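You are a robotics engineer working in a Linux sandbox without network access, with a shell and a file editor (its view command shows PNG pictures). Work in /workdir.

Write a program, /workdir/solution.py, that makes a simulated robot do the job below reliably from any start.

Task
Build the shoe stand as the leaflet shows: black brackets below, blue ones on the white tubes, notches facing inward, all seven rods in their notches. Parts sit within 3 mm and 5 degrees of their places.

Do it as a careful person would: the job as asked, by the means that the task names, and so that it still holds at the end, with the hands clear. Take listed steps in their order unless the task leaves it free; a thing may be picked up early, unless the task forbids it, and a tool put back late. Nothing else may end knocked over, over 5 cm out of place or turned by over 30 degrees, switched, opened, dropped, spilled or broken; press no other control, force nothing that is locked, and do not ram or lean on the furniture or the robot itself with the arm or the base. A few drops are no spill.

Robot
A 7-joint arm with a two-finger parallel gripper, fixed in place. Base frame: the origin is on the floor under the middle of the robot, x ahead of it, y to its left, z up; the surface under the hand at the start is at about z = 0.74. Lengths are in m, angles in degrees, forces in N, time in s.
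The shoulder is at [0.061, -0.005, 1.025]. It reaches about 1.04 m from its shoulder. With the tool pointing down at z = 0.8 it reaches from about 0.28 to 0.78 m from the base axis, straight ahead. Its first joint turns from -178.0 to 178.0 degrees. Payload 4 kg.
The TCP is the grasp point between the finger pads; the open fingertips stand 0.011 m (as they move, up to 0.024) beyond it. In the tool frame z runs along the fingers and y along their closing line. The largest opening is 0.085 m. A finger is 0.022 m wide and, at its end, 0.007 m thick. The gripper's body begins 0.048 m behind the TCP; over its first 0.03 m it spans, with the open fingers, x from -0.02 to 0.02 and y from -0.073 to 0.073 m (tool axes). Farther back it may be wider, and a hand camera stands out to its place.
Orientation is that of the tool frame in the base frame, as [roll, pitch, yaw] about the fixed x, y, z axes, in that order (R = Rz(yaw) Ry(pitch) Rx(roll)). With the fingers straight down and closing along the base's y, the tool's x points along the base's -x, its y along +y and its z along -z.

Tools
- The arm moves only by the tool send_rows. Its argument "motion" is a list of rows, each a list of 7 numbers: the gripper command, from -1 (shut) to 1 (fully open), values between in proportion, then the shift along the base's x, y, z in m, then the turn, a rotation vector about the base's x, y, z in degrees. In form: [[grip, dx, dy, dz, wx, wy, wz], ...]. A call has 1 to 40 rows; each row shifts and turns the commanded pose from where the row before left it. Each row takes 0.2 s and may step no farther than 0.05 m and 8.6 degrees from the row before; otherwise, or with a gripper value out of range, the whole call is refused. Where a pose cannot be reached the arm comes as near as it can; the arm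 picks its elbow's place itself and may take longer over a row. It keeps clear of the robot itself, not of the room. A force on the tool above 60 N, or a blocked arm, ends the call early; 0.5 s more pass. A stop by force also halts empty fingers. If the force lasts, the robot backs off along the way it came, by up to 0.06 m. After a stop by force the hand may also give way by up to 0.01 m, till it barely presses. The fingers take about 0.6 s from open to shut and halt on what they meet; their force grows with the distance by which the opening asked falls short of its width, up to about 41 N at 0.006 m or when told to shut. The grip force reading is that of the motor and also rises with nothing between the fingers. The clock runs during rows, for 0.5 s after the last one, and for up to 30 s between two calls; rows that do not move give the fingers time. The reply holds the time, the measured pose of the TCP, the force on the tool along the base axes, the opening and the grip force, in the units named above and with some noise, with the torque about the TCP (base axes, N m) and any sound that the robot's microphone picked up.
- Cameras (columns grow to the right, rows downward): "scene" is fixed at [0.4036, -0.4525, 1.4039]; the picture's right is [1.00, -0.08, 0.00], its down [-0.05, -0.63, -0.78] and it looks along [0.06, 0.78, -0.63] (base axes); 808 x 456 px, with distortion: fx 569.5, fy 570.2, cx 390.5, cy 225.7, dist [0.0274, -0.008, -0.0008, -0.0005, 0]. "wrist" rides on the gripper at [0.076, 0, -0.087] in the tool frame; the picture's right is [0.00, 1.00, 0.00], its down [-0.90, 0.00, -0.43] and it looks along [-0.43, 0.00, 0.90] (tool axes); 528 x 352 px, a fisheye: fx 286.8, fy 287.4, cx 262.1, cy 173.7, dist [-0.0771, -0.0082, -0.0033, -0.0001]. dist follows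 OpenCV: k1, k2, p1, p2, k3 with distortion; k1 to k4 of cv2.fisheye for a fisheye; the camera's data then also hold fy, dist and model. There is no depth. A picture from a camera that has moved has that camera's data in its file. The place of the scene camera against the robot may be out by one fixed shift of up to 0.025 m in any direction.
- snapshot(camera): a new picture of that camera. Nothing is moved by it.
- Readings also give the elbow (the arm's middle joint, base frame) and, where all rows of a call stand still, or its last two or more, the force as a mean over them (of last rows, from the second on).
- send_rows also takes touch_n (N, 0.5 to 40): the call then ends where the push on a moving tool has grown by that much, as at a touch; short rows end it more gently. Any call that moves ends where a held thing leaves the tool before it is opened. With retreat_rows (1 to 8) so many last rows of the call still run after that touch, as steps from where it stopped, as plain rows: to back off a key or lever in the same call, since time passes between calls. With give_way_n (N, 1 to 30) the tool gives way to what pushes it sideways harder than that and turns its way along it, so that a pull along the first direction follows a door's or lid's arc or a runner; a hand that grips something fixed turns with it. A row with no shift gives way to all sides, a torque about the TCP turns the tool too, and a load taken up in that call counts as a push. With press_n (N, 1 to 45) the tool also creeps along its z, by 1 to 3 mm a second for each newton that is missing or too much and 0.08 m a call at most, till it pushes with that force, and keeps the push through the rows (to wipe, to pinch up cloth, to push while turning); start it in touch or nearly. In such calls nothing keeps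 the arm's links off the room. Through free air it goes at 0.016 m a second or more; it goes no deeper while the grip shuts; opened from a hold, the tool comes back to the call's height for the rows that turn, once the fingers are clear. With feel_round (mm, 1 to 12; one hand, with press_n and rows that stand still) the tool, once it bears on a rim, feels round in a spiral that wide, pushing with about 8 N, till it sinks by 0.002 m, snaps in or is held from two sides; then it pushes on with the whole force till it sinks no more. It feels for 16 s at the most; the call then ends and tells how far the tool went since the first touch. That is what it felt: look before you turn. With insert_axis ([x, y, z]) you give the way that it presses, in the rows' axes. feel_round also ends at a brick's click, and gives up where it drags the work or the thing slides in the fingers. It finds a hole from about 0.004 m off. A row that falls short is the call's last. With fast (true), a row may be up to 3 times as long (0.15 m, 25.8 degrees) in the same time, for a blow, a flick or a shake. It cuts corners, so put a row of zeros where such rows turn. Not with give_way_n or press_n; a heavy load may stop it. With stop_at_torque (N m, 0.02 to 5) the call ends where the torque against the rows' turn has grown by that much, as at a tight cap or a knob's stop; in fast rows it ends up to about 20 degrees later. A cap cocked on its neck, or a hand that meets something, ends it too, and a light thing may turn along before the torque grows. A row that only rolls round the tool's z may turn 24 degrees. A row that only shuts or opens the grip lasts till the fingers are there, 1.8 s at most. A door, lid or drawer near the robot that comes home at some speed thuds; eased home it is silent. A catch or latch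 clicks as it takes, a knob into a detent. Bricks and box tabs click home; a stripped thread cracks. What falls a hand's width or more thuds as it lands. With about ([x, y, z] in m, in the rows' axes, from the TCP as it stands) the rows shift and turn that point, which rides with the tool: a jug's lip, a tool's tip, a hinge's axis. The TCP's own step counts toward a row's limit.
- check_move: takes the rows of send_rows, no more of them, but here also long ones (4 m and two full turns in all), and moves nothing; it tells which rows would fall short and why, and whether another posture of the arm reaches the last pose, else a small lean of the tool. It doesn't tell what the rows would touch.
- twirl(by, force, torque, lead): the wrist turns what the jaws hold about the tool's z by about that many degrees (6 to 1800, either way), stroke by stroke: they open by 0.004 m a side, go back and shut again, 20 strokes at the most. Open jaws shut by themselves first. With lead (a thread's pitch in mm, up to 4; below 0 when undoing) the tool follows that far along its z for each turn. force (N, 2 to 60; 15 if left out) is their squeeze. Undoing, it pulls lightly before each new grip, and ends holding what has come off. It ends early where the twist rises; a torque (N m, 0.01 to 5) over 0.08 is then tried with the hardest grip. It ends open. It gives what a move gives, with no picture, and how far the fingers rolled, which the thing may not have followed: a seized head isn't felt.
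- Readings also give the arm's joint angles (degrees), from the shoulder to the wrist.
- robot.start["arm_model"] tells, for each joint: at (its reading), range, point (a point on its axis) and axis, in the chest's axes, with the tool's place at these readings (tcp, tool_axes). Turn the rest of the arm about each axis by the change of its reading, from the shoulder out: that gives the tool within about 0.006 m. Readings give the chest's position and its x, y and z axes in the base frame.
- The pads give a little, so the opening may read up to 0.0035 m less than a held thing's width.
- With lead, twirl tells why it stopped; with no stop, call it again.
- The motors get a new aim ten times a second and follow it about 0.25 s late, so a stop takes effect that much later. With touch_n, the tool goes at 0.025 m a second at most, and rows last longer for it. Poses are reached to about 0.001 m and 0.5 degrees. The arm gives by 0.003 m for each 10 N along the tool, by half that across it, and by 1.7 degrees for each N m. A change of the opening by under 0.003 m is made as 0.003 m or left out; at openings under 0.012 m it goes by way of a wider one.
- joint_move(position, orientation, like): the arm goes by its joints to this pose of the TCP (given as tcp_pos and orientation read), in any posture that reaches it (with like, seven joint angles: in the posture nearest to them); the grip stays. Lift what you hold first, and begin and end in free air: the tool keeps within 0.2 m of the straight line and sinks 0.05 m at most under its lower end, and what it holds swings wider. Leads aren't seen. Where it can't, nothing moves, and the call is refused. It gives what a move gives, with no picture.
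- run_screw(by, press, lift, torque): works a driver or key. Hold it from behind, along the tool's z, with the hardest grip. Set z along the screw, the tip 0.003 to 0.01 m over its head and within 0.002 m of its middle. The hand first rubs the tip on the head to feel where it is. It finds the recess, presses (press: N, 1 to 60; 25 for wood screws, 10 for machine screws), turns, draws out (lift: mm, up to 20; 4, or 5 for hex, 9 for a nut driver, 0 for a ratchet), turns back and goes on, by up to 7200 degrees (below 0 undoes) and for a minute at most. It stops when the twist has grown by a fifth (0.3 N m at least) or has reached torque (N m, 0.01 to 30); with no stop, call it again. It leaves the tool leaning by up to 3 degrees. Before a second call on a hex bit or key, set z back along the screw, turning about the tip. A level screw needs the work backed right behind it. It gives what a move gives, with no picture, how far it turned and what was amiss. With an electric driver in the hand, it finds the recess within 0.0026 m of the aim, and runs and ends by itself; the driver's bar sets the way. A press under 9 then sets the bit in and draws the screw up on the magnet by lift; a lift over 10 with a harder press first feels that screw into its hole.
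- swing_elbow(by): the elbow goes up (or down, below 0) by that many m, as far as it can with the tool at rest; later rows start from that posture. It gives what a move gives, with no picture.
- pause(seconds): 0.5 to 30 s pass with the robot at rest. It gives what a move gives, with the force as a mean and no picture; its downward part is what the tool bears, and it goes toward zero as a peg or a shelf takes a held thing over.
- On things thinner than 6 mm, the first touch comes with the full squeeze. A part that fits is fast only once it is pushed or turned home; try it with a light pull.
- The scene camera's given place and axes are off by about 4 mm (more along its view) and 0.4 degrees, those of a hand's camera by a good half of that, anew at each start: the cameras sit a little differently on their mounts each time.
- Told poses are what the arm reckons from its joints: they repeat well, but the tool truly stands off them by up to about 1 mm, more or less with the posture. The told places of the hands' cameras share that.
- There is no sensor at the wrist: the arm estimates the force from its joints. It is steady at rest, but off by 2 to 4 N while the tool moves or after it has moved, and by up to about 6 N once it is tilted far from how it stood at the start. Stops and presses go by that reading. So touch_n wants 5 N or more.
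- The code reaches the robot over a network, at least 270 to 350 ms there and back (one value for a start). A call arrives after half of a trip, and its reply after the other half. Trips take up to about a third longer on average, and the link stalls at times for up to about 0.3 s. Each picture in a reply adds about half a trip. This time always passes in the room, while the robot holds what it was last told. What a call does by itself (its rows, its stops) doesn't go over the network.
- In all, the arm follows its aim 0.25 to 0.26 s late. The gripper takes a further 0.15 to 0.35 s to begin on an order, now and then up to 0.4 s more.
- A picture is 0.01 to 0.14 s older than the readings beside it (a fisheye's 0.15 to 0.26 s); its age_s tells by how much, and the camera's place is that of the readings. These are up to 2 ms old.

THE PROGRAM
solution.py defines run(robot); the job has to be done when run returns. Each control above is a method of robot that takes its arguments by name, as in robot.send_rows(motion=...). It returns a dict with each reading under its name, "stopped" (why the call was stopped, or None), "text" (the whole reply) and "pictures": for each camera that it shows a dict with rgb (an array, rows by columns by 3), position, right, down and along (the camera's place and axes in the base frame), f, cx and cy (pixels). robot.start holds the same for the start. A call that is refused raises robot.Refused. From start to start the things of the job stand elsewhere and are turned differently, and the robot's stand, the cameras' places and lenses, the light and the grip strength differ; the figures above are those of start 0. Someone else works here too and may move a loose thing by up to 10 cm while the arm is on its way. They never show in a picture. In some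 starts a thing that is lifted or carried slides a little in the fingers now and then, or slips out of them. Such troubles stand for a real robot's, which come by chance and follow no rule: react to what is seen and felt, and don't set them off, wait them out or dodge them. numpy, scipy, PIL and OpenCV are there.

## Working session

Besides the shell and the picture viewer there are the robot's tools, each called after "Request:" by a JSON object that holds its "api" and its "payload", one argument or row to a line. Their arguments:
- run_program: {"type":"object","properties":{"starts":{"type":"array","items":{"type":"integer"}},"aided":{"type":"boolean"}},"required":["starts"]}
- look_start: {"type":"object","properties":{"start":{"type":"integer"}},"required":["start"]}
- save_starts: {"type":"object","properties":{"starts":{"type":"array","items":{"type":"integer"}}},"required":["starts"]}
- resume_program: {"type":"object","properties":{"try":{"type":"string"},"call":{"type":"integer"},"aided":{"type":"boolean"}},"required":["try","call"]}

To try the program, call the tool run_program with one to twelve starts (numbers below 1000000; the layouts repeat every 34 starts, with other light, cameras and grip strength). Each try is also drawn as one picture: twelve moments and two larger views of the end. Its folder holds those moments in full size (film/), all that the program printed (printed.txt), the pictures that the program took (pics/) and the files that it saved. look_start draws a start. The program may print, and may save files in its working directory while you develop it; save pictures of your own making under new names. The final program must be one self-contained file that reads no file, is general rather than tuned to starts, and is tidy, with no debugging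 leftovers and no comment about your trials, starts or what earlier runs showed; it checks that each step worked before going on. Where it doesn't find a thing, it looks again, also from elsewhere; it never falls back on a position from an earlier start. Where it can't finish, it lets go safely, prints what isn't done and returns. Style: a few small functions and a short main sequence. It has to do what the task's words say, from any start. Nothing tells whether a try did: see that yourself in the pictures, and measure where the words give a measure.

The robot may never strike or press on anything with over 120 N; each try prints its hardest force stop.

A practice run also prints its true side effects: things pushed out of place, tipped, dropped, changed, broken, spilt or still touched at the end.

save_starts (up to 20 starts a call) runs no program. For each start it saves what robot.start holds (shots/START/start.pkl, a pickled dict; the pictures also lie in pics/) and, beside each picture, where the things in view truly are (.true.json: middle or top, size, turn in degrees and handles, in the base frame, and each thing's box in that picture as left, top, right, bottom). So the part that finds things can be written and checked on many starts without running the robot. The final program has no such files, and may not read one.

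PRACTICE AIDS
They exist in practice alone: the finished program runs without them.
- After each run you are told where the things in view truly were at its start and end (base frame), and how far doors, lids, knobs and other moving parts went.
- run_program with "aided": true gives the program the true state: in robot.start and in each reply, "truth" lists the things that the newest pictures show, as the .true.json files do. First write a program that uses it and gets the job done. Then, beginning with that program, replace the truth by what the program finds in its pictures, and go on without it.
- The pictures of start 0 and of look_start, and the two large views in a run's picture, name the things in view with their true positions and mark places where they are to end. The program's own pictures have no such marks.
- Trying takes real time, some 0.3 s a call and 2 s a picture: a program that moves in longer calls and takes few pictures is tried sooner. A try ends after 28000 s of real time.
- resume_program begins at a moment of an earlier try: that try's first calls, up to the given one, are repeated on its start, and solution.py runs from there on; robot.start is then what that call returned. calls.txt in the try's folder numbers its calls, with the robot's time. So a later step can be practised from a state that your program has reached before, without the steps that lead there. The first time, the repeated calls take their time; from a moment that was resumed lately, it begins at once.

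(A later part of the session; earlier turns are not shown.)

```bash
cd /workdir && wc -l src/*.py && cat src/c_arm.py
```

```text
  202 src/a_shapes.py
  259 src/b_vision.py
  109 src/c_arm.py
  524 src/d_job.py
 1094 total


# ---------------------------------------------------------------- the arm

SHOULDER = np.array([60, 0, 1025.0])
UPPER_ARM, FOREARM, WRIST_TO_TCP = 420.8, 314.3, 309.5
DOWN = pose(roll=180)


def tool(x, y, z, heading, lean):
    """A tool pose: the camera is on the heading's side, and the fingers lean that way from straight down."""
    return pose(x, y, z, heading, -lean) @ DOWN


def by_tips(x, y, z, heading, lean):
    """The tool pose that has the fingertips' lowest corner at this point."""
    return tool(x, y, z, heading, lean) @ pose(11 * np.sign(lean), 0, -24)


def backed(T, by):
    """The tool pose drawn back as nearly upward as it can be with something between the open fingers."""
    way = UP - T[2, 1] * T[:3, 1]
    return pose(*(by * way / norm(way))) @ T


def posture(T):
    """Joint angles for a tool pose with the elbow up, and the room left to the limits (below 0: out of reach)."""
    wrist = T[:3, 3] - WRIST_TO_TCP * T[:3, 2] - SHOULDER
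    d = norm(wrist)
    bend = np.arccos(np.clip((d * d - UPPER_ARM ** 2 - FOREARM ** 2) / (2 * UPPER_ARM * FOREARM), -1, 1))
    q1, q4 = bearing(wrist), np.degrees(bend)
    q2 = np.degrees(np.arccos(wrist[2] / d)) - bearing([UPPER_ARM + FOREARM * np.cos(bend), FOREARM * np.sin(bend)])
    R = pose(yaw=q1, pitch=q2 + q4)[:3, :3].T @ T[:3, :3]
    q5, q6, q7 = -bearing(R[:, 2]), np.degrees(np.arccos(np.clip(R[2, 2], -1, 1))), -bearing([R[2, 0], -R[2, 1]])
    room = min((722 - d) / 50, (d - 255) / 50, (norm((wrist + SHOULDER)[:2]) - 230) / 50,
               (165 - abs(q7)) / 30, (114 - q6) / 15, (q6 - 5) / 15, (165 - abs(q5)) / 30)
    return [q1, q2, 0, q4, q5, q6, q7], room


def within_reach(T):
    """The pose, moved toward or away from the robot as little as the arm needs."""
    outward = np.append((T[:3, 3] - SHOULDER)[:2], 0)
    options = (pose(*(by * outward / norm(outward))) @ T for by in sorted(range(-160, 161, 20), key=abs))
    return next((option for option in options if posture(option)[1] > 0), T)


def glide(A, B, step=40):
    """Poses from A (left out) to B along a straight line, turning the way round that the last joint allows."""
    def numbers(T):
        axis, q = np.cross(-UP, T[:3, 2]), posture(T)[0]
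        swing = axis / (norm(axis) + 1e-12) * angle(-UP, T[:3, 2])
        heading = bearing(Rotation.from_rotvec(-swing, degrees=True).apply(T[:3, 0]))
        return np.r_[T[:3, 3], swing, q[0] + q[6] + wrap(heading - q[0] - q[6])]
    a, b = numbers(A), numbers(B)
    n = int(max(norm((b - a)[:3]) / step, (norm((b - a)[3:6]) + abs((b - a)[6])) / 8)) + 1
    return [nudge(c[:6]) @ pose(yaw=c[6]) @ DOWN for c in np.linspace(a, b, n + 1)[1:]]


class Arm:
    def __init__(self, robot):
        self.robot, self.readings, self.mount, self.opening = robot, robot.start, np.eye(4), 85

    @property
    def pose(self):
        return tool_pose(self.readings)

    @property
    def width(self):
        return self.readings['width'] * 1000

    def look(self, camera='wrist'):
        data = self.robot.snapshot(camera=camera)['pictures'][camera]
        return View(data, self.readings, self.mount if camera == 'wrist' else np.eye(4))

    def send(self, poses, **options):
        """Runs through the poses; tells why the arm stopped early, if it did."""
        rows = [[self.opening / 42.5 - 1, *(B - A)[:3, 3] / 1000,
                 *Rotation.from_matrix(B[:3, :3] @ A[:3, :3].T).as_rotvec(degrees=True)]
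                for A, B in zip([self.pose, *poses], poses)]
        for i in range(0, len(rows), 40):
            self.readings = self.robot.send_rows(motion=np.array(rows[i:i + 40]).tolist(), **options)
            if self.readings['stopped']:
                return self.readings['stopped']

    def move(self, *corners, step=40):
        """Goes by straight lines through free air, giving the elbow time to clear the robot's mast."""
        for T in corners:
            stopped = None
            for _ in range(5):
                if np.abs(self.pose - T).max(0) @ [50, 50, 50, 1] > 0.3:
                    stopped = self.send(glide(self.pose, T, step))
                if not stopped or "robot's body" not in stopped:
                    break
            if stopped or norm((self.pose - T)[:3, 3]) > 8:
                raise Mishap(stopped or 'the arm fell short')

    def feel_down(self, T):
        """Goes gently to the pose or to the first touch; tells how far above the pose it ended."""
        self.send(glide(self.pose, T, 4), touch_n=8)
        return self.pose[2, 3] - T[2, 3]

    def jaws(self, opening):
        self.opening = opening
        self.send([self.pose])

    def raise_elbow(self):
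        sag = SHOULDER[2] + UPPER_ARM * np.cos(np.radians(posture(self.pose)[0][1])) - 1000 * self.readings['elbow'][2]
        if sag > 50:
            self.readings = self.robot.swing_elbow(by=float(sag) / 1000)
```

```bash
cd /workdir && cat src/d_job.py
```

```text
# ---------------------------------------------------------------- the parts and how to hold them

KIT = {'black': 2, 'blue': 2, 'rod': 7, 'tube': 4}
SURE = {'black': 0.24, 'blue': 0.24, 'rod': 0.26, 'tube': 0.22}
# How far to search round a part's last pose, as shifts and turns along its own axes.
SPREADS = {'rod': ([0.7, 0.7, 0.5, 0.3, 0.3, 0], [1, 1, 40, 0.4, 0.4, 0], [3, 3, 4, 1.5, 1.5, 0], [10, 10, 4, 4, 4, 0]),
           'tube': ([0.7, 0.7, 0.5, 0.3, 0.3, 0], [3, 3, 4, 1.5, 1.5, 0], [10, 10, 4, 4, 4, 0]),
           **dict.fromkeys(NOTCHES, ([1, 1, 1, 0.6, 0.6, 0.6], [5, 5, 4, 2, 10, 2]))}
HOVER = 55
MAKESHIFT = 20  # grips that cost this much serve only to bring a fallen part to a rest
Grip = collections.namedtuple('Grip', 'cost tool opening width')


def bracket_grips():
    """By the beam's sides; for a fallen bracket by the end of a sleeve, or by the beam's top and bottom."""
    for side, lean, y in itertools.product((90, -90), (20, 10, 0, -10, -20, 35), (0, -30, 30)):
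        yield Grip(abs(lean - 20) / 15 + abs(y) / 8, tool(0, y, 12, side, lean), 33, 21)
    for turn, flip in itertools.product((0, 180), repeat=2):
        for y, lean, (over, z) in itertools.product((-90, 90), (60, 45, 75, 30), ((0, 18), (180, 11))):
            x = min(0, 10.3 - 22 * np.cos(np.radians(lean)))
            yield Grip(MAKESHIFT + abs(lean - 60) / 15, pose(yaw=turn, pitch=over) @ by_tips(x, y, z, 0, lean) @ pose(yaw=flip), 35, 23)
        for y, lean in itertools.product((0, -30, 30, -55, 55), (0, 20)):
            yield Grip(MAKESHIFT + abs(y) / 15, pose(0, 0, 3.7, turn, 90) @ by_tips(0, y, -8, 90 + flip, lean), 37, 25)


def rod_grips():
    for lean, reach, z, opening in itertools.product((20, 0, 45, -45), (14, 10, 4.8), (0, -30, 30, -70, 70, -105, 105), (24, 18)):
        yield Grip(abs(lean - 20) / 10 + (14 - reach) / 3 + (z / 25) ** 2 + (24 - opening) / 3,
                   pose(z=z, pitch=90) @ by_tips(0, 0, -reach, 0, lean), opening, 12)


def tube_grips():
    """From above; for a fallen tube from the side, leaning so that it can be stood up."""
    for opening in (30, 20):
        for z, lean in itertools.product((60, 45), (20, 35, 0)):
            yield Grip((60 - z) / 8 + (30 - opening) / 10 + abs(lean - 20) / 10, tool(0, 0, z, 0, lean), opening, 13)
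        for z, lean, flip in itertools.product((45, 55, 20, -10), (30, 45, 18, 0), (0, 180)):
            yield Grip(MAKESHIFT + abs(z - 45) / 20 + (30 - opening) / 10 + abs(lean - 30) / 15,
                       pose(z=z, pitch=90) @ by_tips(0, 0, -5.2, 0, lean) @ pose(yaw=flip), opening, 13)


GRIPS = {kind: sorted(grips(), key=lambda grip: grip.cost) for kind, grips in
         {'black': bracket_grips, 'blue': bracket_grips, 'rod': rod_grips, 'tube': tube_grips}.items()}


def alike(kind, T):
    """The poses in which a part looks and fits the same, each with a cost for using it."""
    if kind in NOTCHES:
        return [(0, T)]
    if abs(T[2, 2]) > 0.95:
        return [(0, frame(T[:3, 3], T[:3, 2] * T[2, 2], pose(yaw=yaw)[:3, 0])) for yaw in range(0, 360, 30)]
    return [(abs(spin) / 10, frame(T[:3, 3], T[:3, 2] * end, UP) @ pose(yaw=spin)) for end in (1, -1) for spin in (0, -20, 20, -40, 40)]


def attitudes(middle, along):
    """The ways in which a bracket may lie along a line."""
    return [frame(middle, along, UP + 1e-3) @ pose(yaw=spin) @ pose(roll=end) for spin in range(0, 360, 45) for end in (90, -90)]


def offset(kind, A, B):
    """Distance and angle between two poses of a part."""
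    turn = angle(A[:3, 2], B[:3, 2])
    turn = max(turn, angle(A[:3, 0], B[:3, 0])) if kind in NOTCHES else min(turn, 180 - turn)
    return np.array([norm((A - B)[:3, 3]), turn])


def sits(kind, T, seat):
    """Whether a part at pose T is in the seat; a rod may lie anywhere along it."""
    if kind == 'rod':
        return norm((inv(seat) @ T)[:2, 3]) < 3 and offset(kind, T, seat)[0] < 45 and offset(kind, T, seat)[1] < 2
    return all(offset(kind, T, seat) < (5 if kind == 'tube' else 3, 3))


class Part:
    def __init__(self, kind, T):
        self.kind, self.shape, self.pose = kind, SHAPES[kind], T

    def sits_at(self, T):
        return sits(self.kind, self.pose, T)

    def fallen(self):
        """Whether the part is tilted otherwise than it is to be in the stand."""
        tilt = angle(self.pose[:3, 2], UP)
        return {'rod': abs(tilt - 90), 'tube': min(tilt, 180 - tilt)}.get(self.kind, tilt) > 4


# ---------------------------------------------------------------- what is where

class Bench:
    """The board, the pan and the parts as they were last seen; also the sightings and grips that came to nothing."""

    def __init__(self, board):
        self.board, self.pan, self.parts, self.mirages, self.bad_grips = board, board, [], [], []

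    def things(self, *but):
        return [(FITTINGS, self.board), (PAN, self.pan)] + [(part.shape, part.pose) for part in self.parts if part not in but]

    def at(self, kind, T):
        return next((part for part in self.parts if part.kind == kind and part.sits_at(T)), None)

    def steps(self):
        return [(kind, self.pan @ T) for kind, T in STEPS]

    def undone(self):
        return [step for step in self.steps() if not self.at(*step)]

    def built(self):
        return [part for step in self.steps() if (part := self.at(*step))]

    def loose(self):
        built = self.built()
        return [part for part in self.parts if part not in built]

    def over_pan(self, shape, T):
        return np.all(abs(apply(inv(self.pan) @ T, shape.skin)[:, :2] - (0, 35)) < (170, 115), 1).any()

    def slots(self, kind):
        return [self.board @ T for T in {'rod': RACK, 'tube': HOLDERS}.get(kind, [])]

    def seats(self, kind):
        """The poses that hold a part of this kind exactly: in the stand, the rack or the holders."""
        return self.slots(kind) + [T for k, T in self.steps() if k == kind]

    def settle(self, part):
        """Takes a part that was seen in a seat to be exactly in it, but for a rod's play along its length."""
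        for seat in filter(part.sits_at, self.seats(part.kind)):
            if part.kind not in NOTCHES:
                play = (inv(seat) @ part.pose)[2, 3] * (part.kind == 'rod')
                seat = frame(seat[:3, 3] + play * seat[:3, 2], seat[:3, 2] * (seat[:3, 2] @ part.pose[:3, 2]), part.pose[:3, 0])
            part.pose = seat

    def follow_pan(self, views, *but):
        """Updates the pan's pose, and with it that of the parts built onto it."""
        built = [part for part in self.built() if part not in but]
        stand = Group([(PAN, np.eye(4))] + [(part.shape, inv(self.pan) @ part.pose) for part in built])
        others = [thing for thing in self.things(*built) if thing[0] is not PAN]
        spreads = [0.2, 0.2, 0.7, 0, 0, 0.05], [3, 3, 0.7, 0, 0, 1], [50, 50, 0.7, 0, 0, 8]
        T, quality, _ = track(stand, self.pan, views, spreads, others)
        if quality < 0.15:
            raise Mishap('the base pan is not to be seen')
        T[2, 3] = self.pan[2, 3]
        if norm((T - self.pan)[:3, 3]) > 0.7 or angle(T[:3, 0], self.pan[:3, 0]) > 0.25:
            for part in built:
                part.pose = T @ inv(self.pan) @ part.pose
            self.pan = T

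    def seated(self, kind, T):
        return any(sits(kind, T, seat) for seat in self.seats(kind))

    def has_room(self, kind, T, *but):
        """Whether a part could be at this pose without passing through the table, the leaflet, the pan or a part."""
        shape = SHAPES[kind]
        spine = apply(T, np.outer(np.linspace(-1, 1, 30), (shape.half - 4) * shape.axis))
        solids = [thing for thing in self.things(*but) if thing[0] is not FITTINGS] + [(GROUND, self.board)]
        least = min(other.distance(apply(inv(S), spine)).min() for other, S in solids)
        return self.seated(kind, T) or min(least, *LEAFLET.distance(apply(inv(self.board), T[:3, 3]))) > 1

    def recheck(self, part, views):
        """Updates a part's pose from the views, or forgets the part if it is not there; tells whether it is.

        It takes a much better fit to believe that a part has left a seat."""
        kind, starts = part.kind, [part.pose]
        if kind in NOTCHES:
            starts += attitudes(*part.pose[:3, [3, 1]].T) if part.fallen() else [part.pose @ pose(yaw=180)]
        first, *others = (fit(part.shape, T, views, spread, self.things(part)) for T in starts for spread in SPREADS[kind])
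        bar = 1.18 * first.quality * self.seated(kind, first.pose)
        others = [other for other in others if self.seated(kind, other.pose)
                  or other.quality > bar and self.has_room(kind, other.pose, part)]
        part.pose, quality, _ = unless_beaten([first, *others])
        self.settle(part)
        if quality < SURE[kind] * (0.7 if part in self.built() else 1):
            self.parts.remove(part)
        return part in self.parts

    def sightings(self, kind, views):
        """Fits for a part of this kind that is not known yet: in the empty seats, then anywhere."""
        shape, things = SHAPES[kind], self.things()
        for T in self.seats(kind):
            if not self.at(kind, T):
                yield fit(shape, T, views, [0.7, 0.7, 15 if kind == 'rod' else 0.5, 0.2, 0.2, 0], things)
        search = Search(kind, views, self.board, self.pan, things)
        for middle, along in search.lines():
            near = sorted(views, key=lambda view: norm(view.pose[:3, 3] - middle) / 200
                          - view.shows(middle + np.outer([-60, 0, 60], along)).sum())[:4]
            if kind in NOTCHES:
                T = best_of(fit(shape, T, near, [5, 6, 5, 2, 12, 2], things) for T in attitudes(middle, along)).pose
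                found = fit(shape, T, views, [2, 2, 2, 1, 3, 1], things)
            else:
                T = fit(shape, frame(middle, along, UP + 1e-3), near, [3, 2, 8, 1, 1.5, 0], things).pose
                found = fit(shape, T, views, [2, 1, 20, 0.5, 1, 0], things)
            if (search.backs(found.pose[:3, 3], found.pose[:3, :3] @ shape.axis) and self.has_room(kind, found.pose)
                    and not any(all(offset(kind, found.pose, T) < 8) for T in self.mirages)):
                yield found

    def find(self, kind, views):
        """Adds one more part of this kind if the views show one; tells whether they did."""
        fits = []
        for found in self.sightings(kind, views):
            if found.quality > SURE[kind]:
                fits.append(found)
            if found.quality > 1.25 * SURE[kind]:
                break
        if fits:
            self.parts.append(Part(kind, best_of(fits).pose))
        return bool(fits) and self.recheck(self.parts[-1], views)

    def take_stock(self, views):
        """Checks the known parts that no later step covers, and searches for the others; tells whether all are found."""
        self.follow_pan(views)
        for part in sorted(self.parts, key=lambda part: -part.pose[2, 3]):
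            if part in self.loose() or not above(self, part.shape, part.pose, part, *self.loose()):
                self.recheck(part, views)
        for kind in ('rod', 'tube', 'blue', 'black'):
            while sum(part.kind == kind for part in self.parts) < KIT[kind] and self.find(kind, views):
                pass
        return len(self.parts) == len(STEPS)


# ---------------------------------------------------------------- ways and grips that keep clear

def gap(bench, shape, poses, *but):
    """The least distance (20 at most) between a shape in any of these poses and everything else."""
    cloud, gaps = np.vstack([apply(T, other.skin) for other, T in bench.things(*but)]), [20]
    low, high = shape.skin.min(0)[:, None] - 20, shape.skin.max(0)[:, None] + 20
    for T in poses:
        points, skin = apply(inv(T), cloud).T.copy(), apply(inv(bench.board) @ T, shape.skin)
        gaps.append(shape.distance(points.T[np.all((points > low) & (points < high), 0)]).min(initial=20))
        gaps.append(LEAFLET.distance(skin[skin[:, 1] > 160]).min(initial=20))
        skin = skin[skin[:, 2] < 30]
        gaps.append(GROUND.distance(skin).min(initial=20))
        gaps.append(PAN.distance(apply(inv(bench.pan) @ bench.board, skin)).min(initial=20))
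    return min(gaps)


def above(bench, shape, T, *but):
    """The parts that keep a shape at this pose from going straight up or coming straight down."""
    def overlap(other, height):
        between = inv(other.pose) @ raised(T, height)
        return -min(0, other.shape.distance(apply(between, shape.skin)).min(), shape.distance(apply(inv(between), other.shape.skin)).min())
    return [other for other in bench.parts if other not in but
            and any(overlap(other, z) > 3 + (overlap(other, 0) if z < 30 else 0) for z in range(8, 200, 8))]


def route(bench, A, B, opening, load=None):
    """Corners of the lowest clear way from tool pose A to B; load is a carried shape with its pose in the hand."""
    def clearance(poses, sag):
        carried = gap(bench, load[0], [raised(T @ load[1], -by) for T in poses for by in {0, sag}]) if load else 20
        return min(carried, gap(bench, hand(opening), poses))
    need, ways = min(0, clearance([A, B], 0)) - 3, []
    for z in max(A[2, 3], B[2, 3]) + np.arange(0, 301, 25):
        corners = [within_reach(raised(T, z - T[2, 3])) for T in (A, B)] + [B]
        up, across, down = (glide(a, b, 25) for a, b in zip([A, *corners], corners))
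        if clearance(up[-1:] + across, 15) > 12 and clearance(up + down, 0) > need:
            ways.append((min(posture(T)[1] for T in up + across + down), corners))
            if ways[-1][0] > -0.15:
                break
    if not ways:
        raise Mishap('there is no clear way')
    return max(ways, key=lambda way: way[0])[1]


def strain(bench, T, opening, part):
    """How awkward it is for the hand to come down to this pose; inf where it can't."""
    joints, room = posture(T)
    least_room = min(room, posture(raised(T, HOVER))[1])
    if least_room < 0 or T[2, 2] > -0.2 or abs(T[2, 1]) > 0.7 or gap(bench, hand(opening), [T], part) < -1:
        return np.inf
    clearance = gap(bench, hand(opening), [backed(T, by) for by in (4, 14, 26, 40, 55, 80, 110)], part)
    failures = sum(all(offset('black', T, bad) < 10) for bad in bench.bad_grips)
    stretch = 3 * max(0, 0.7 - least_room) + 0.1 * max(0, 2 - room) + abs(joints[6]) / 100
    return np.inf if clearance < -1 else max(0, 5 - clearance) + stretch + 3 * failures


def plan(bench, part, goals, limit):
    """The best grip under a cost limit that serves both where the part is and at one of the goals; or None.

    It comes with the part's pose at either end."""
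    def hold(grip, places):
        return min(((strain(bench, S @ grip.tool, grip.opening, part) + cost + rank / 20, S) for rank, T in enumerate(places)
                    for cost, S in alike(part.kind, T)), key=lambda option: option[0], default=(np.inf, None))
    least, choice = np.inf, None
    for grip in [] if above(bench, part.shape, part.pose, part) else GRIPS[part.kind]:
        if grip.cost >= min(limit, least):
            break
        here, start = hold(grip, [part.pose])
        if grip.cost + here / 2 < least:
            there, goal = hold(grip, goals)
            if grip.cost + (here + there) / 2 < least:
                least, choice = grip.cost + (here + there) / 2, (grip, start, goal)
    return choice


def rests(bench, part):
    """Lists of free places to set a part down, nearest first: ready for the stand, then lying in the open."""
    def vacant(T):
        return offset(part.kind, part.pose, T)[0] > 20 and not above(bench, part.shape, raised(T, -25), part)

    def open_ground(attitudes):
        spots = [bench.board @ pose(x, y, 6, yaw) @ T for T in attitudes
                 for x in (-80, 70, 220, 275, 330, 385) for y in (-125, -55) for yaw in range(0, 360, 45)]
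        spots = (T for T in sorted(spots, key=lambda T: offset(part.kind, part.pose, T)[0])
                 if np.all(abs(apply(inv(bench.board) @ T, part.shape.skin))[:, :2] < (443, 163))
                 and all(other is part or norm((T - other.pose)[:3, 3]) > 140 for other in bench.parts if other.fallen())
                 and not bench.over_pan(part.shape, T) and gap(bench, part.shape, [raised(T, 20)], part) > 19 and vacant(T))
        return list(itertools.islice(spots, 40))
    if part.kind in NOTCHES:
        yield open_ground([pose(z=28)])
        yield open_ground([pose(z=11.7, pitch=side) for side in (90, -90)])
    else:
        yield list(filter(vacant, bench.slots(part.kind)))
        yield open_ground([pose(z=6.2, roll=90)])


# ---------------------------------------------------------------- the work

def look_from(arm, board, x, y, z, heading=90):
    """A picture from high over a point of the board."""
    arm.move(within_reach(board @ tool(x, y, z, heading, 22)))
    arm.raise_elbow()
    return arm.look()


def find_board(arm):
    """The board's exact pose; the wrist camera is calibrated on it."""
    arm.move(within_reach(raised(arm.pose, max(0, TABLE_Z + 300 - arm.pose[2, 3]))))
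    for azimuth in (None, 0, 40, -40, 20, -20):
        view = arm.look('scene') if azimuth is None else look_from(arm, pose(z=TABLE_Z, yaw=azimuth), 430, 0, 320, 0)
        board, quality, _ = fit(BOARD, spot_board(view)[0], [view], [10, 10, 8, 0.3, 0.3, 1.5])
        if quality < 0.22:
            continue
        views = [look_from(arm, pose(*board[:2, 3], TABLE_Z, bearing(board[:, 0])), 0, 0, 300)]
        board, quality, _ = fit(BOARD, spot_board(views[0])[0], views, [6, 6, 1, 0, 0, 1.5])
        if quality > 0.25:
            board = pose(*board[:2, 3], TABLE_Z, bearing(board[:, 0]))
            spots = (0, 30, 215, 0), (260, -10, 250, 70), (0, 0, 215, 90), (0, 30, 215, 180), (-270, -50, 250, 110)
            board, arm.mount = calibrate(BOARD, board, views + [look_from(arm, board, *spot) for spot in spots])
            return board
    raise Mishap('the board was not found')


def survey(arm, bench):
    """Looks over the whole table, from further places while a part is missing."""
    arm.move(within_reach(raised(arm.pose, max(0, TABLE_Z + 285 - arm.pose[2, 3]))))
    arm.jaws(85)
    views = []
    for spots in (((-290, -50), (-140, -120), (0, -20), (170, -130), (280, -10), (370, -110)),
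                  ((450, 20), (180, 60), (0, -150), (-180, 50), (-450, -120))):
        views += [look_from(arm, bench.board, x, y, 285, 90 - x / 12) for x, y in spots]
        if bench.take_stock(views):
            return


def lookout(bench, T, opening):
    """A pose above the tool pose T and, if there is room, beside it: its picture gives the depth."""
    hover, shape = backed(T, HOVER), hand(opening)
    spots = [within_reach(backed(T, 120) @ pose(y=aside)) for aside in (60, -60, 0)]
    return next((spot for spot in spots if posture(spot)[1] > 0
                 and gap(bench, shape, glide(hover, spot, 15)) > min(12, gap(bench, shape, [hover]) - 1)), spots[-1])


def approach(arm, bench, part, grip):
    """Comes over the part, looking at it twice on the way down; tells whether it lies as was thought."""
    arm.opening, planned = grip.opening, part.pose
    arm.move(*route(bench, arm.pose, lookout(bench, planned @ grip.tool, grip.opening), round(max(arm.opening, arm.width))))
    arm.raise_elbow()
    views = [arm.look()]
    arm.move(backed(planned @ grip.tool, HOVER))
    if not bench.recheck(part, views + [arm.look()]):
        bench.mirages.append(planned)
        raise Mishap(f'the {part.kind} is not where it was')
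    return all(offset(part.kind, part.pose, planned) < (6, 5))


def pick(arm, bench, part, grip):
    """Grips the part and lifts it; returns its pose in the hand."""
    T, deeper = part.pose @ grip.tool, 3 * (grip.cost >= MAKESHIFT)
    arm.move(backed(T, HOVER - 10))
    bench.parts.remove(part)
    bench.bad_grips.append(T)
    if arm.feel_down(raised(T, -deeper)) > 5 + deeper:
        raise Mishap(f'the fingers met something beside the {part.kind}')
    arm.jaws(0)
    if abs(arm.width - grip.width) > 3.5:
        raise Mishap(f'the fingers missed the {part.kind}')
    bench.bad_grips.pop()
    miss = inv(arm.pose) @ T
    held = pose(miss[0, 3], 0, miss[2, 3], pitch=np.degrees(miss[0, 2])) @ inv(grip.tool)  # the pads square up the rest
    arm.move(raised(arm.pose, HOVER), step=15)
    return held


def in_hand(arm, part, held):
    """The part's pose in the hand, in case it has slid; only a bracket's shows well enough."""
    if arm.width < 6:
        raise Mishap(f'the {part.kind} slipped out')
    if part.kind not in NOTCHES:
        return held
    axes = frame(arm.pose[:3, 3], UP, np.cross(UP, arm.pose[:3, 1]))
    spreads = [0.5, 0.2, 0.5, 0.1, 0.2, 0.1], [1.5, 0.2, 6, 0.1, 3, 0.1], [3, 0.2, 15, 0.1, 8, 0.1]
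    T, quality, _ = track(part.shape, arm.pose @ held, [arm.look()], spreads, axes=axes)
    return inv(arm.pose) @ T if quality > SURE[part.kind] else held


def place(arm, bench, part, held, goal):
    """Carries the held part to the goal and lowers it, a little to either side if it meets a rim.

    A part that has slid down in the fingers stops early too, but by less than a rim is high."""
    arm.move(*route(bench, arm.pose, raised(goal @ inv(held), HOVER), round(arm.width), (part.shape, held)))
    rim = 12 if part.kind == 'rod' else 20
    for aside in (0, 4, -4, 0, 8, -8):
        held = in_hand(arm, part, held)
        T = goal @ inv(held)
        T = pose(*(aside * frame(T[:3, 3], UP, T[:3, 1])[:3, 1])) @ T
        arm.move(raised(T, max(HOVER, arm.pose[2, 3] - T[2, 3])))
        short = arm.feel_down(raised(T, -15)) - 15
        if arm.width < 6:
            raise Mishap(f'the {part.kind} slipped out')
        if -12 < short < rim:
            part.pose = goal
            return
        rim = max(rim, short - 15)
        arm.move(raised(T, max(HOVER, short + 35)), step=15)
        if short < 0:
            break
    raise Mishap(f'the {part.kind} would not go in')


def release(arm, bench, part, grip):
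    """Opens the fingers, draws back and sees how the part sits."""
    arm.jaws(grip.opening)
    bench.parts.append(part)
    T = arm.pose
    arm.move(backed(T, HOVER), step=20)
    views = [arm.look()]
    arm.move(lookout(bench, T, grip.opening))
    views.append(arm.look())
    if bench.over_pan(part.shape, part.pose):
        bench.follow_pan(views, part)
    if not bench.recheck(part, views):
        raise Mishap(f'the {part.kind} is not where it was put')


def transfer(arm, bench, part, goals, limit=np.inf):
    """Moves a part to one of the goals, or back to where it was; tells whether there was a grip to try it with."""
    choice = plan(bench, part, goals, limit)
    if not choice:
        return False
    grip, part.pose, goal = choice
    if approach(arm, bench, part, grip):
        held = pick(arm, bench, part, grip)
        try:
            place(arm, bench, part, held, goal)
        except Mishap:
            if arm.width > 6:
                bench.bad_grips.append(goal @ grip.tool)
                place(arm, bench, part, held, part.pose)
                release(arm, bench, part, grip)
            raise
        release(arm, bench, part, grip)
    return True


def tidy(arm, bench, parts):
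    """Brings one of these parts to a rest; if none can be taken, then a part that hems the first one in."""
    def nearness(other):
        skin = apply(other.pose, other.shape.skin) - parts[0].pose[:3, 3]
        return norm(np.minimum(skin, (np.inf, np.inf, 0)), axis=1).min()
    near = sorted((other for other in bench.parts if other not in parts and nearness(other) < 160), key=nearness)
    if not any(transfer(arm, bench, part, places) for part in parts + near for places in rests(bench, part)):
        raise Mishap(f'the {parts[0].kind} cannot be taken')


def advance(arm, bench):
    """Does the next step, or first clears away a part that has fallen or is in the way."""
    kind, goal = bench.undone()[0]
    astray = [part for part in bench.loose() if part.fallen() or bench.over_pan(part.shape, part.pose)]
    astray += [part for part in above(bench, SHAPES[kind], goal) if part not in astray]
    ready = sorted((part for part in bench.loose() if part.kind == kind), key=lambda part: (
        any(map(part.sits_at, bench.slots(kind))), offset(kind, part.pose, goal) @ (1, kind in NOTCHES)))
    if not astray and not ready:
        raise Mishap(f'a {kind} is missing')
    if astray or not any(transfer(arm, bench, part, [goal], MAKESHIFT) for part in ready):
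        tidy(arm, bench, astray or ready)


def let_go(arm):
    """Sets down whatever the fingers still hold, and draws the hand back."""
    if arm.opening == 0 and arm.width > 6:
        arm.feel_down(raised(arm.pose, TABLE_Z + 25 - arm.pose[2, 3]))
    if arm.opening == 0:
        arm.jaws(arm.width + 12)
    arm.send(glide(arm.pose, backed(arm.pose, HOVER), 20))


def build(arm, bench):
    """Takes the leaflet's steps in order; looks over the table anew after each mishap and at the end."""
    setbacks, fewest = 0, len(STEPS)
    while setbacks < 8:
        try:
            survey(arm, bench)
            if not bench.undone():
                return
            for _ in range(len(STEPS) + 5):
                if bench.undone():
                    advance(arm, bench)
        except Mishap as mishap:
            print(f'Looking again: {mishap}')
            let_go(arm)
        setbacks = 0 if len(bench.undone()) < fewest else setbacks + 1
        fewest = min(fewest, len(bench.undone()))


def run(robot):
    arm, bench = Arm(robot), Bench(np.eye(4))
    try:
        bench = Bench(find_board(arm))
        build(arm, bench)
    except (Mishap, robot.Refused) as reason:
        print(f'Stopped: {reason}')
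        let_go(arm)
    undone = [kind for kind, _ in bench.undone()]
    print(f'Not done: {", ".join(undone)}' if undone else 'The shoe stand is built.')
```

```bash
cd /workdir && cat src/a_shapes.py
```

```text
"""Builds the shoe stand. Lengths are in mm, angles in degrees, poses are 4 x 4 matrices."""
import collections
import functools
import itertools

import cv2
import numpy as np
from numpy.linalg import inv, norm
from scipy.spatial.transform import Rotation


class Mishap(Exception):
    """A step did not go as planned."""


# ---------------------------------------------------------------- geometry

UP = np.array([0, 0, 1.0])


def pose(x=0, y=0, z=0, yaw=0, pitch=0, roll=0):
    T = np.eye(4)
    T[:3, :3] = Rotation.from_euler('xyz', [roll, pitch, yaw], degrees=True).as_matrix()
    T[:3, 3] = x, y, z
    return T


def nudge(d):
    """Poses from rows of shift and rotation vector."""
    T = np.zeros(d.shape[:-1] + (4, 4))
    T[..., :3, :3] = Rotation.from_rotvec(d[..., 3:], degrees=True).as_matrix()
    T[..., :3, 3], T[..., 3, 3] = d[..., :3], 1
    return T


def apply(T, points):
    return points @ np.swapaxes(T[..., :3, :3], -1, -2) + T[..., None, :3, 3]


def wrap(angle):
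    return (angle + 180) % 360 - 180


def bearing(v):
    return np.degrees(np.arctan2(v[1], v[0]))


def angle(a, b):
    return np.degrees(np.arctan2(norm(np.cross(a, b)), np.dot(a, b)))


def raised(T, by):
    return pose(z=by) @ T


def frame(origin, z, x):
    """The pose with this z axis and an x axis as near as can be to the given one."""
    z = z / norm(z)
    y = np.cross(z, x) / norm(np.cross(z, x))
    return np.vstack([np.c_[np.cross(y, z), y, z, origin], [0, 0, 0, 1]])


def box(x0, x1, y0, y1, z0, z1):
    return [(x0 + x1) / 2, (y0 + y1) / 2, (z0 + z1) / 2, abs(x1 - x0) / 2, abs(y1 - y0) / 2, abs(z1 - z0) / 2, 0]


def cylinder(x, y, radius, z0, z1):
    return [x, y, (z0 + z1) / 2, radius, radius, (z1 - z0) / 2, 1]


class Shape:
    """A union of boxes and upright cylinders.

    Marks are cylinders whose ends only show as circles; gleam is the half-angle of a shiny cylinder's highlight."""

    def __init__(self, solids, marks=(), step=3.0, gleam=0):
        self.solids, self.step, self.gleam = np.array(solids, float), step, gleam
        self.centres, self.halves, self.round = self.solids[:, :3], self.solids[:, 3:6], self.solids[:, 6] > 0
        points, along, a, b = map(np.vstack, zip(*[e for s in self.solids for e in self.corners(s)]))
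        sharp = np.all([self.distance(points + 0.4 * d) > 0 for d in (a - b, b - a, a + b)], 0)
        lines = [np.stack([points, along, a, b], 1)[sharp]] + [np.stack(e, 1) for s in marks for e in self.corners(np.array(s))]
        self.edges = np.vstack(lines)
        ring = [[0, 0, 0]] + [[np.cos(t), np.sin(t), 0] for t in np.arange(6) * np.pi / 3]
        ribs = [c + h * out + self.spread(h[2]) * UP for c, h in zip(self.centres[self.round], self.halves[self.round]) for out in ring]
        self.skin = np.vstack([points[sharp], *ribs])
        size = np.abs(self.skin).max(0)
        self.half, self.axis = size.max(), np.eye(3)[size.argmax()]

    def spread(self, half):
        n = max(1, round(2 * half / self.step))
        return ((np.arange(n)[:, None] + 0.5) / n * 2 - 1) * half

    def corners(self, solid):
        """Points on each edge of a solid, with the edge's direction and the normals of its two faces."""
        centre, half, axes = solid[:3], solid[3:6], np.eye(3)
        if solid[6]:
            t = np.linspace(0, 2 * np.pi, 24, endpoint=False)
            out = np.c_[np.cos(t), np.sin(t), 0 * t]
            for up in (axes[2], -axes[2]):
                yield np.broadcast_arrays(centre + (out + up) * half, np.cross(out, up), out, up)
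            return
        for k, i, j in itertools.product(range(3), (-1, 1), (-1, 1)):
            a, b = i * axes[k - 1], j * axes[k - 2]
            yield np.broadcast_arrays(centre + (a + b) * half + self.spread(half[k]) * axes[k], axes[k], a, b)

    def outline(self, eye):
        """Rows for the edges that show from the eye: point, direction, and the way to the brighter side if known."""
        sight = eye - self.edges[:, 0]
        facing = np.einsum('ijk,ik->ji', self.edges[:, 2:], sight).max(0) > 0.1 * norm(sight, axis=1)
        rows = [(self.edges[facing, :3] * [[1], [1], [0]]).reshape(-1, 9)]
        for centre, half in zip(self.centres[self.round], self.halves[self.round]):
            to_eye = (eye - centre)[:2]
            rim = np.arccos(min(1, half[0] / norm(to_eye)))
            for turn in (rim, -rim, self.gleam, -self.gleam)[:4 if self.gleam else 2]:
                out = pose(yaw=bearing(to_eye) + np.degrees(turn))[:3, 0]
                points = centre + half * out + self.spread(half[2]) * UP
                brighter = np.cross(out, UP) * np.sign(turn) * (abs(turn) == self.gleam)
                rows.append(np.hstack(np.broadcast_arrays(points, UP, brighter)))
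        rows = np.vstack(rows)
        return rows[~self.hides(rows[:, :3], eye)].reshape(-1, 3, 3)

    def distance(self, points):
        """How far each point lies outside the shape; below 0 inside."""
        q = np.abs(points.T.copy()[:, None] - self.centres.T[..., None])
        q[0, self.round], q[1, self.round] = np.hypot(*q[:2, self.round]), 0
        q -= self.halves.T[..., None]
        return (norm(np.maximum(q, 0), axis=0) + np.minimum(q.max(0), 0)).min(0)

    def hides(self, points, eye):
        """For which points the shape is in the way of the eye."""
        start, ray = points.T.copy()[:, None] - self.centres.T[..., None], (eye - points).T.copy()[:, None] + 1e-9
        half, flat = self.halves.T[..., None] - 0.1, (ray[:2] ** 2).sum(0)
        middle, spread = -start / ray, half / abs(ray)
        nearest = -(start * ray)[:2].sum(0) / flat
        root = np.sqrt(np.maximum(0, nearest ** 2 - ((start[:2] ** 2).sum(0) - half[0] ** 2) / flat))
        root[~self.round] = np.inf
        enter, leave = np.maximum((middle - spread).max(0), nearest - root), np.minimum((middle + spread).min(0), nearest + root)
        return (np.minimum(leave, 1) > np.maximum(enter, 0)).any(0)


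class Group:
    """Shapes, each with its pose, that move as one."""

    def __init__(self, things):
        self.things = things

    def outline(self, eye):
        eyes = [apply(inv(T), eye)[0] for _, T in self.things]
        rows = np.vstack([shape.outline(own) @ T[:3, :3].T + np.outer([1, 0, 0], T[:3, 3])
                          for (shape, T), own in zip(self.things, eyes)])
        for (shape, T), own in zip(self.things, eyes):
            rows = rows[~shape.hides(apply(inv(T), rows[:, 0]), own)]
        return rows


def bracket(notches):
    """Origin in the middle, y along the beam, z up; the notches open toward +x."""
    ends = [-80] + [y + side * 9 for y in notches for side in (-1, 1)] + [80]
    teeth = [box(-7.5, 10.5, y0, y1, 2, 16) for y0, y1 in zip(ends[::2], ends[1::2])]
    beam = [box(-10.5, 10.5, -80, 80, -9, 2), box(-10.5, -7.5, -80, 80, 2, 16.5)]
    return Shape([cylinder(0, y, 11.75, -28, 28) for y in (-90, 90)] + teeth + beam,
                 marks=[cylinder(0, y, 6.8, -27, 27) for y in (-90, 90)])


@functools.cache
def hand(opening):
    """The gripper, its camera and the wrist in the tool frame."""
    w, tip = opening / 2, min(24, 24 - (opening - 40) * 0.28)
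    finger = [(11, w, w + 8, tip - 38, tip), (13, w + 5, w + 14, tip - 48, tip - 17),
              (19, w + 1, w + 25, tip - 62, tip - 40), (19, 12, 68, -80, tip - 58)]
    fingers = [box(-x, x, s * y0, s * y1, z0, z1) for x, y0, y1, z0, z1 in finger for s in (-1, 1)]
    return Shape(fingers + [box(-22, 22, -40, 40, -80, -56), cylinder(0, 0, 47, -350, -78),
                            box(-65, 0, -30, 30, -140, -100), box(40, 98, -22, 22, -125, -92)], step=10)


NOTCHES = {'black': (-52, 0, 52), 'blue': (-60, -20, 20, 60)}
SHAPES = {'black': bracket(NOTCHES['black']), 'blue': bracket(NOTCHES['blue']),
          'rod': Shape([cylinder(0, 0, 6, -148, 148)], [cylinder(0, 0, 5.2, -149, 149)], step=6, gleam=0.55),
          'tube': Shape([cylinder(0, 0, 6.5, -74, 74)], [cylinder(0, 0, 5.7, -75, 75)], step=4)}

# The kit's board: origin on the table under its middle, x toward the brackets, y away from the robot.
# The base pan lies loose on it and has the same frame until it is moved.
TABLE_Z = 740
PEGS = [(-145, 125), (-145, -55), (145, -55), (145, 125)]
RACK = [pose(-220 - 32 * i, 0, 22, 90, -90) for i in range(7)]
HOLDERS = [pose(228 + 56 * i, 125, 81) for i in range(4)]
MAT = box(-445, 445, -165, 165, 0, 5.5)
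PAN = Shape([box(-168, 168, -78, 148, 5, 10)] + [cylinder(x, y, 6, 10, 29) for x, y in PEGS]
            + [box(-170, 170, y, y + 3, 5, 18) for y in (-80, 147)] + [box(x, x + 3, -80, 150, 5, 18) for x in (-170, 167)],
            [cylinder(x, y, 4, 33.9, 34) for x, y in PEGS], step=6)
BOARD = Shape([MAT, *PAN.solids], [cylinder(x, y, 4, 33.9, 34) for x, y in PEGS], step=10)
FITTINGS = Shape([box(-436, -196, y - 7, y + 7, 5, 25) for y in (-100, 100)]
                 + [cylinder(*T[:2, 3], 12, 5, 30) for T in HOLDERS], step=5)
GROUND = Shape([MAT, box(-900, 900, -260, 700, -50, 0)], step=100)
LEAFLET = Shape([box(-320, 300, 180 + 0.3 * z, 500, z, z + 60) for z in range(0, 300, 60)], step=100)

# The leaflet's steps in their order, in the pan's frame.
STEPS = ([('black', pose(-145, 35, 38)), ('black', pose(145, 35, 38, 180))]
         + [('rod', pose(0, 35 + y, 46, 180, -90)) for y in NOTCHES['black'][::-1]]
         + [('tube', pose(x, y, 115)) for x, y in PEGS]
         + [('blue', pose(-145, 35, 192)), ('blue', pose(145, 35, 192, 180))]
         + [('rod', pose(0, 35 + y, 200, 180, -90)) for y in NOTCHES['blue'][::-1]])
```

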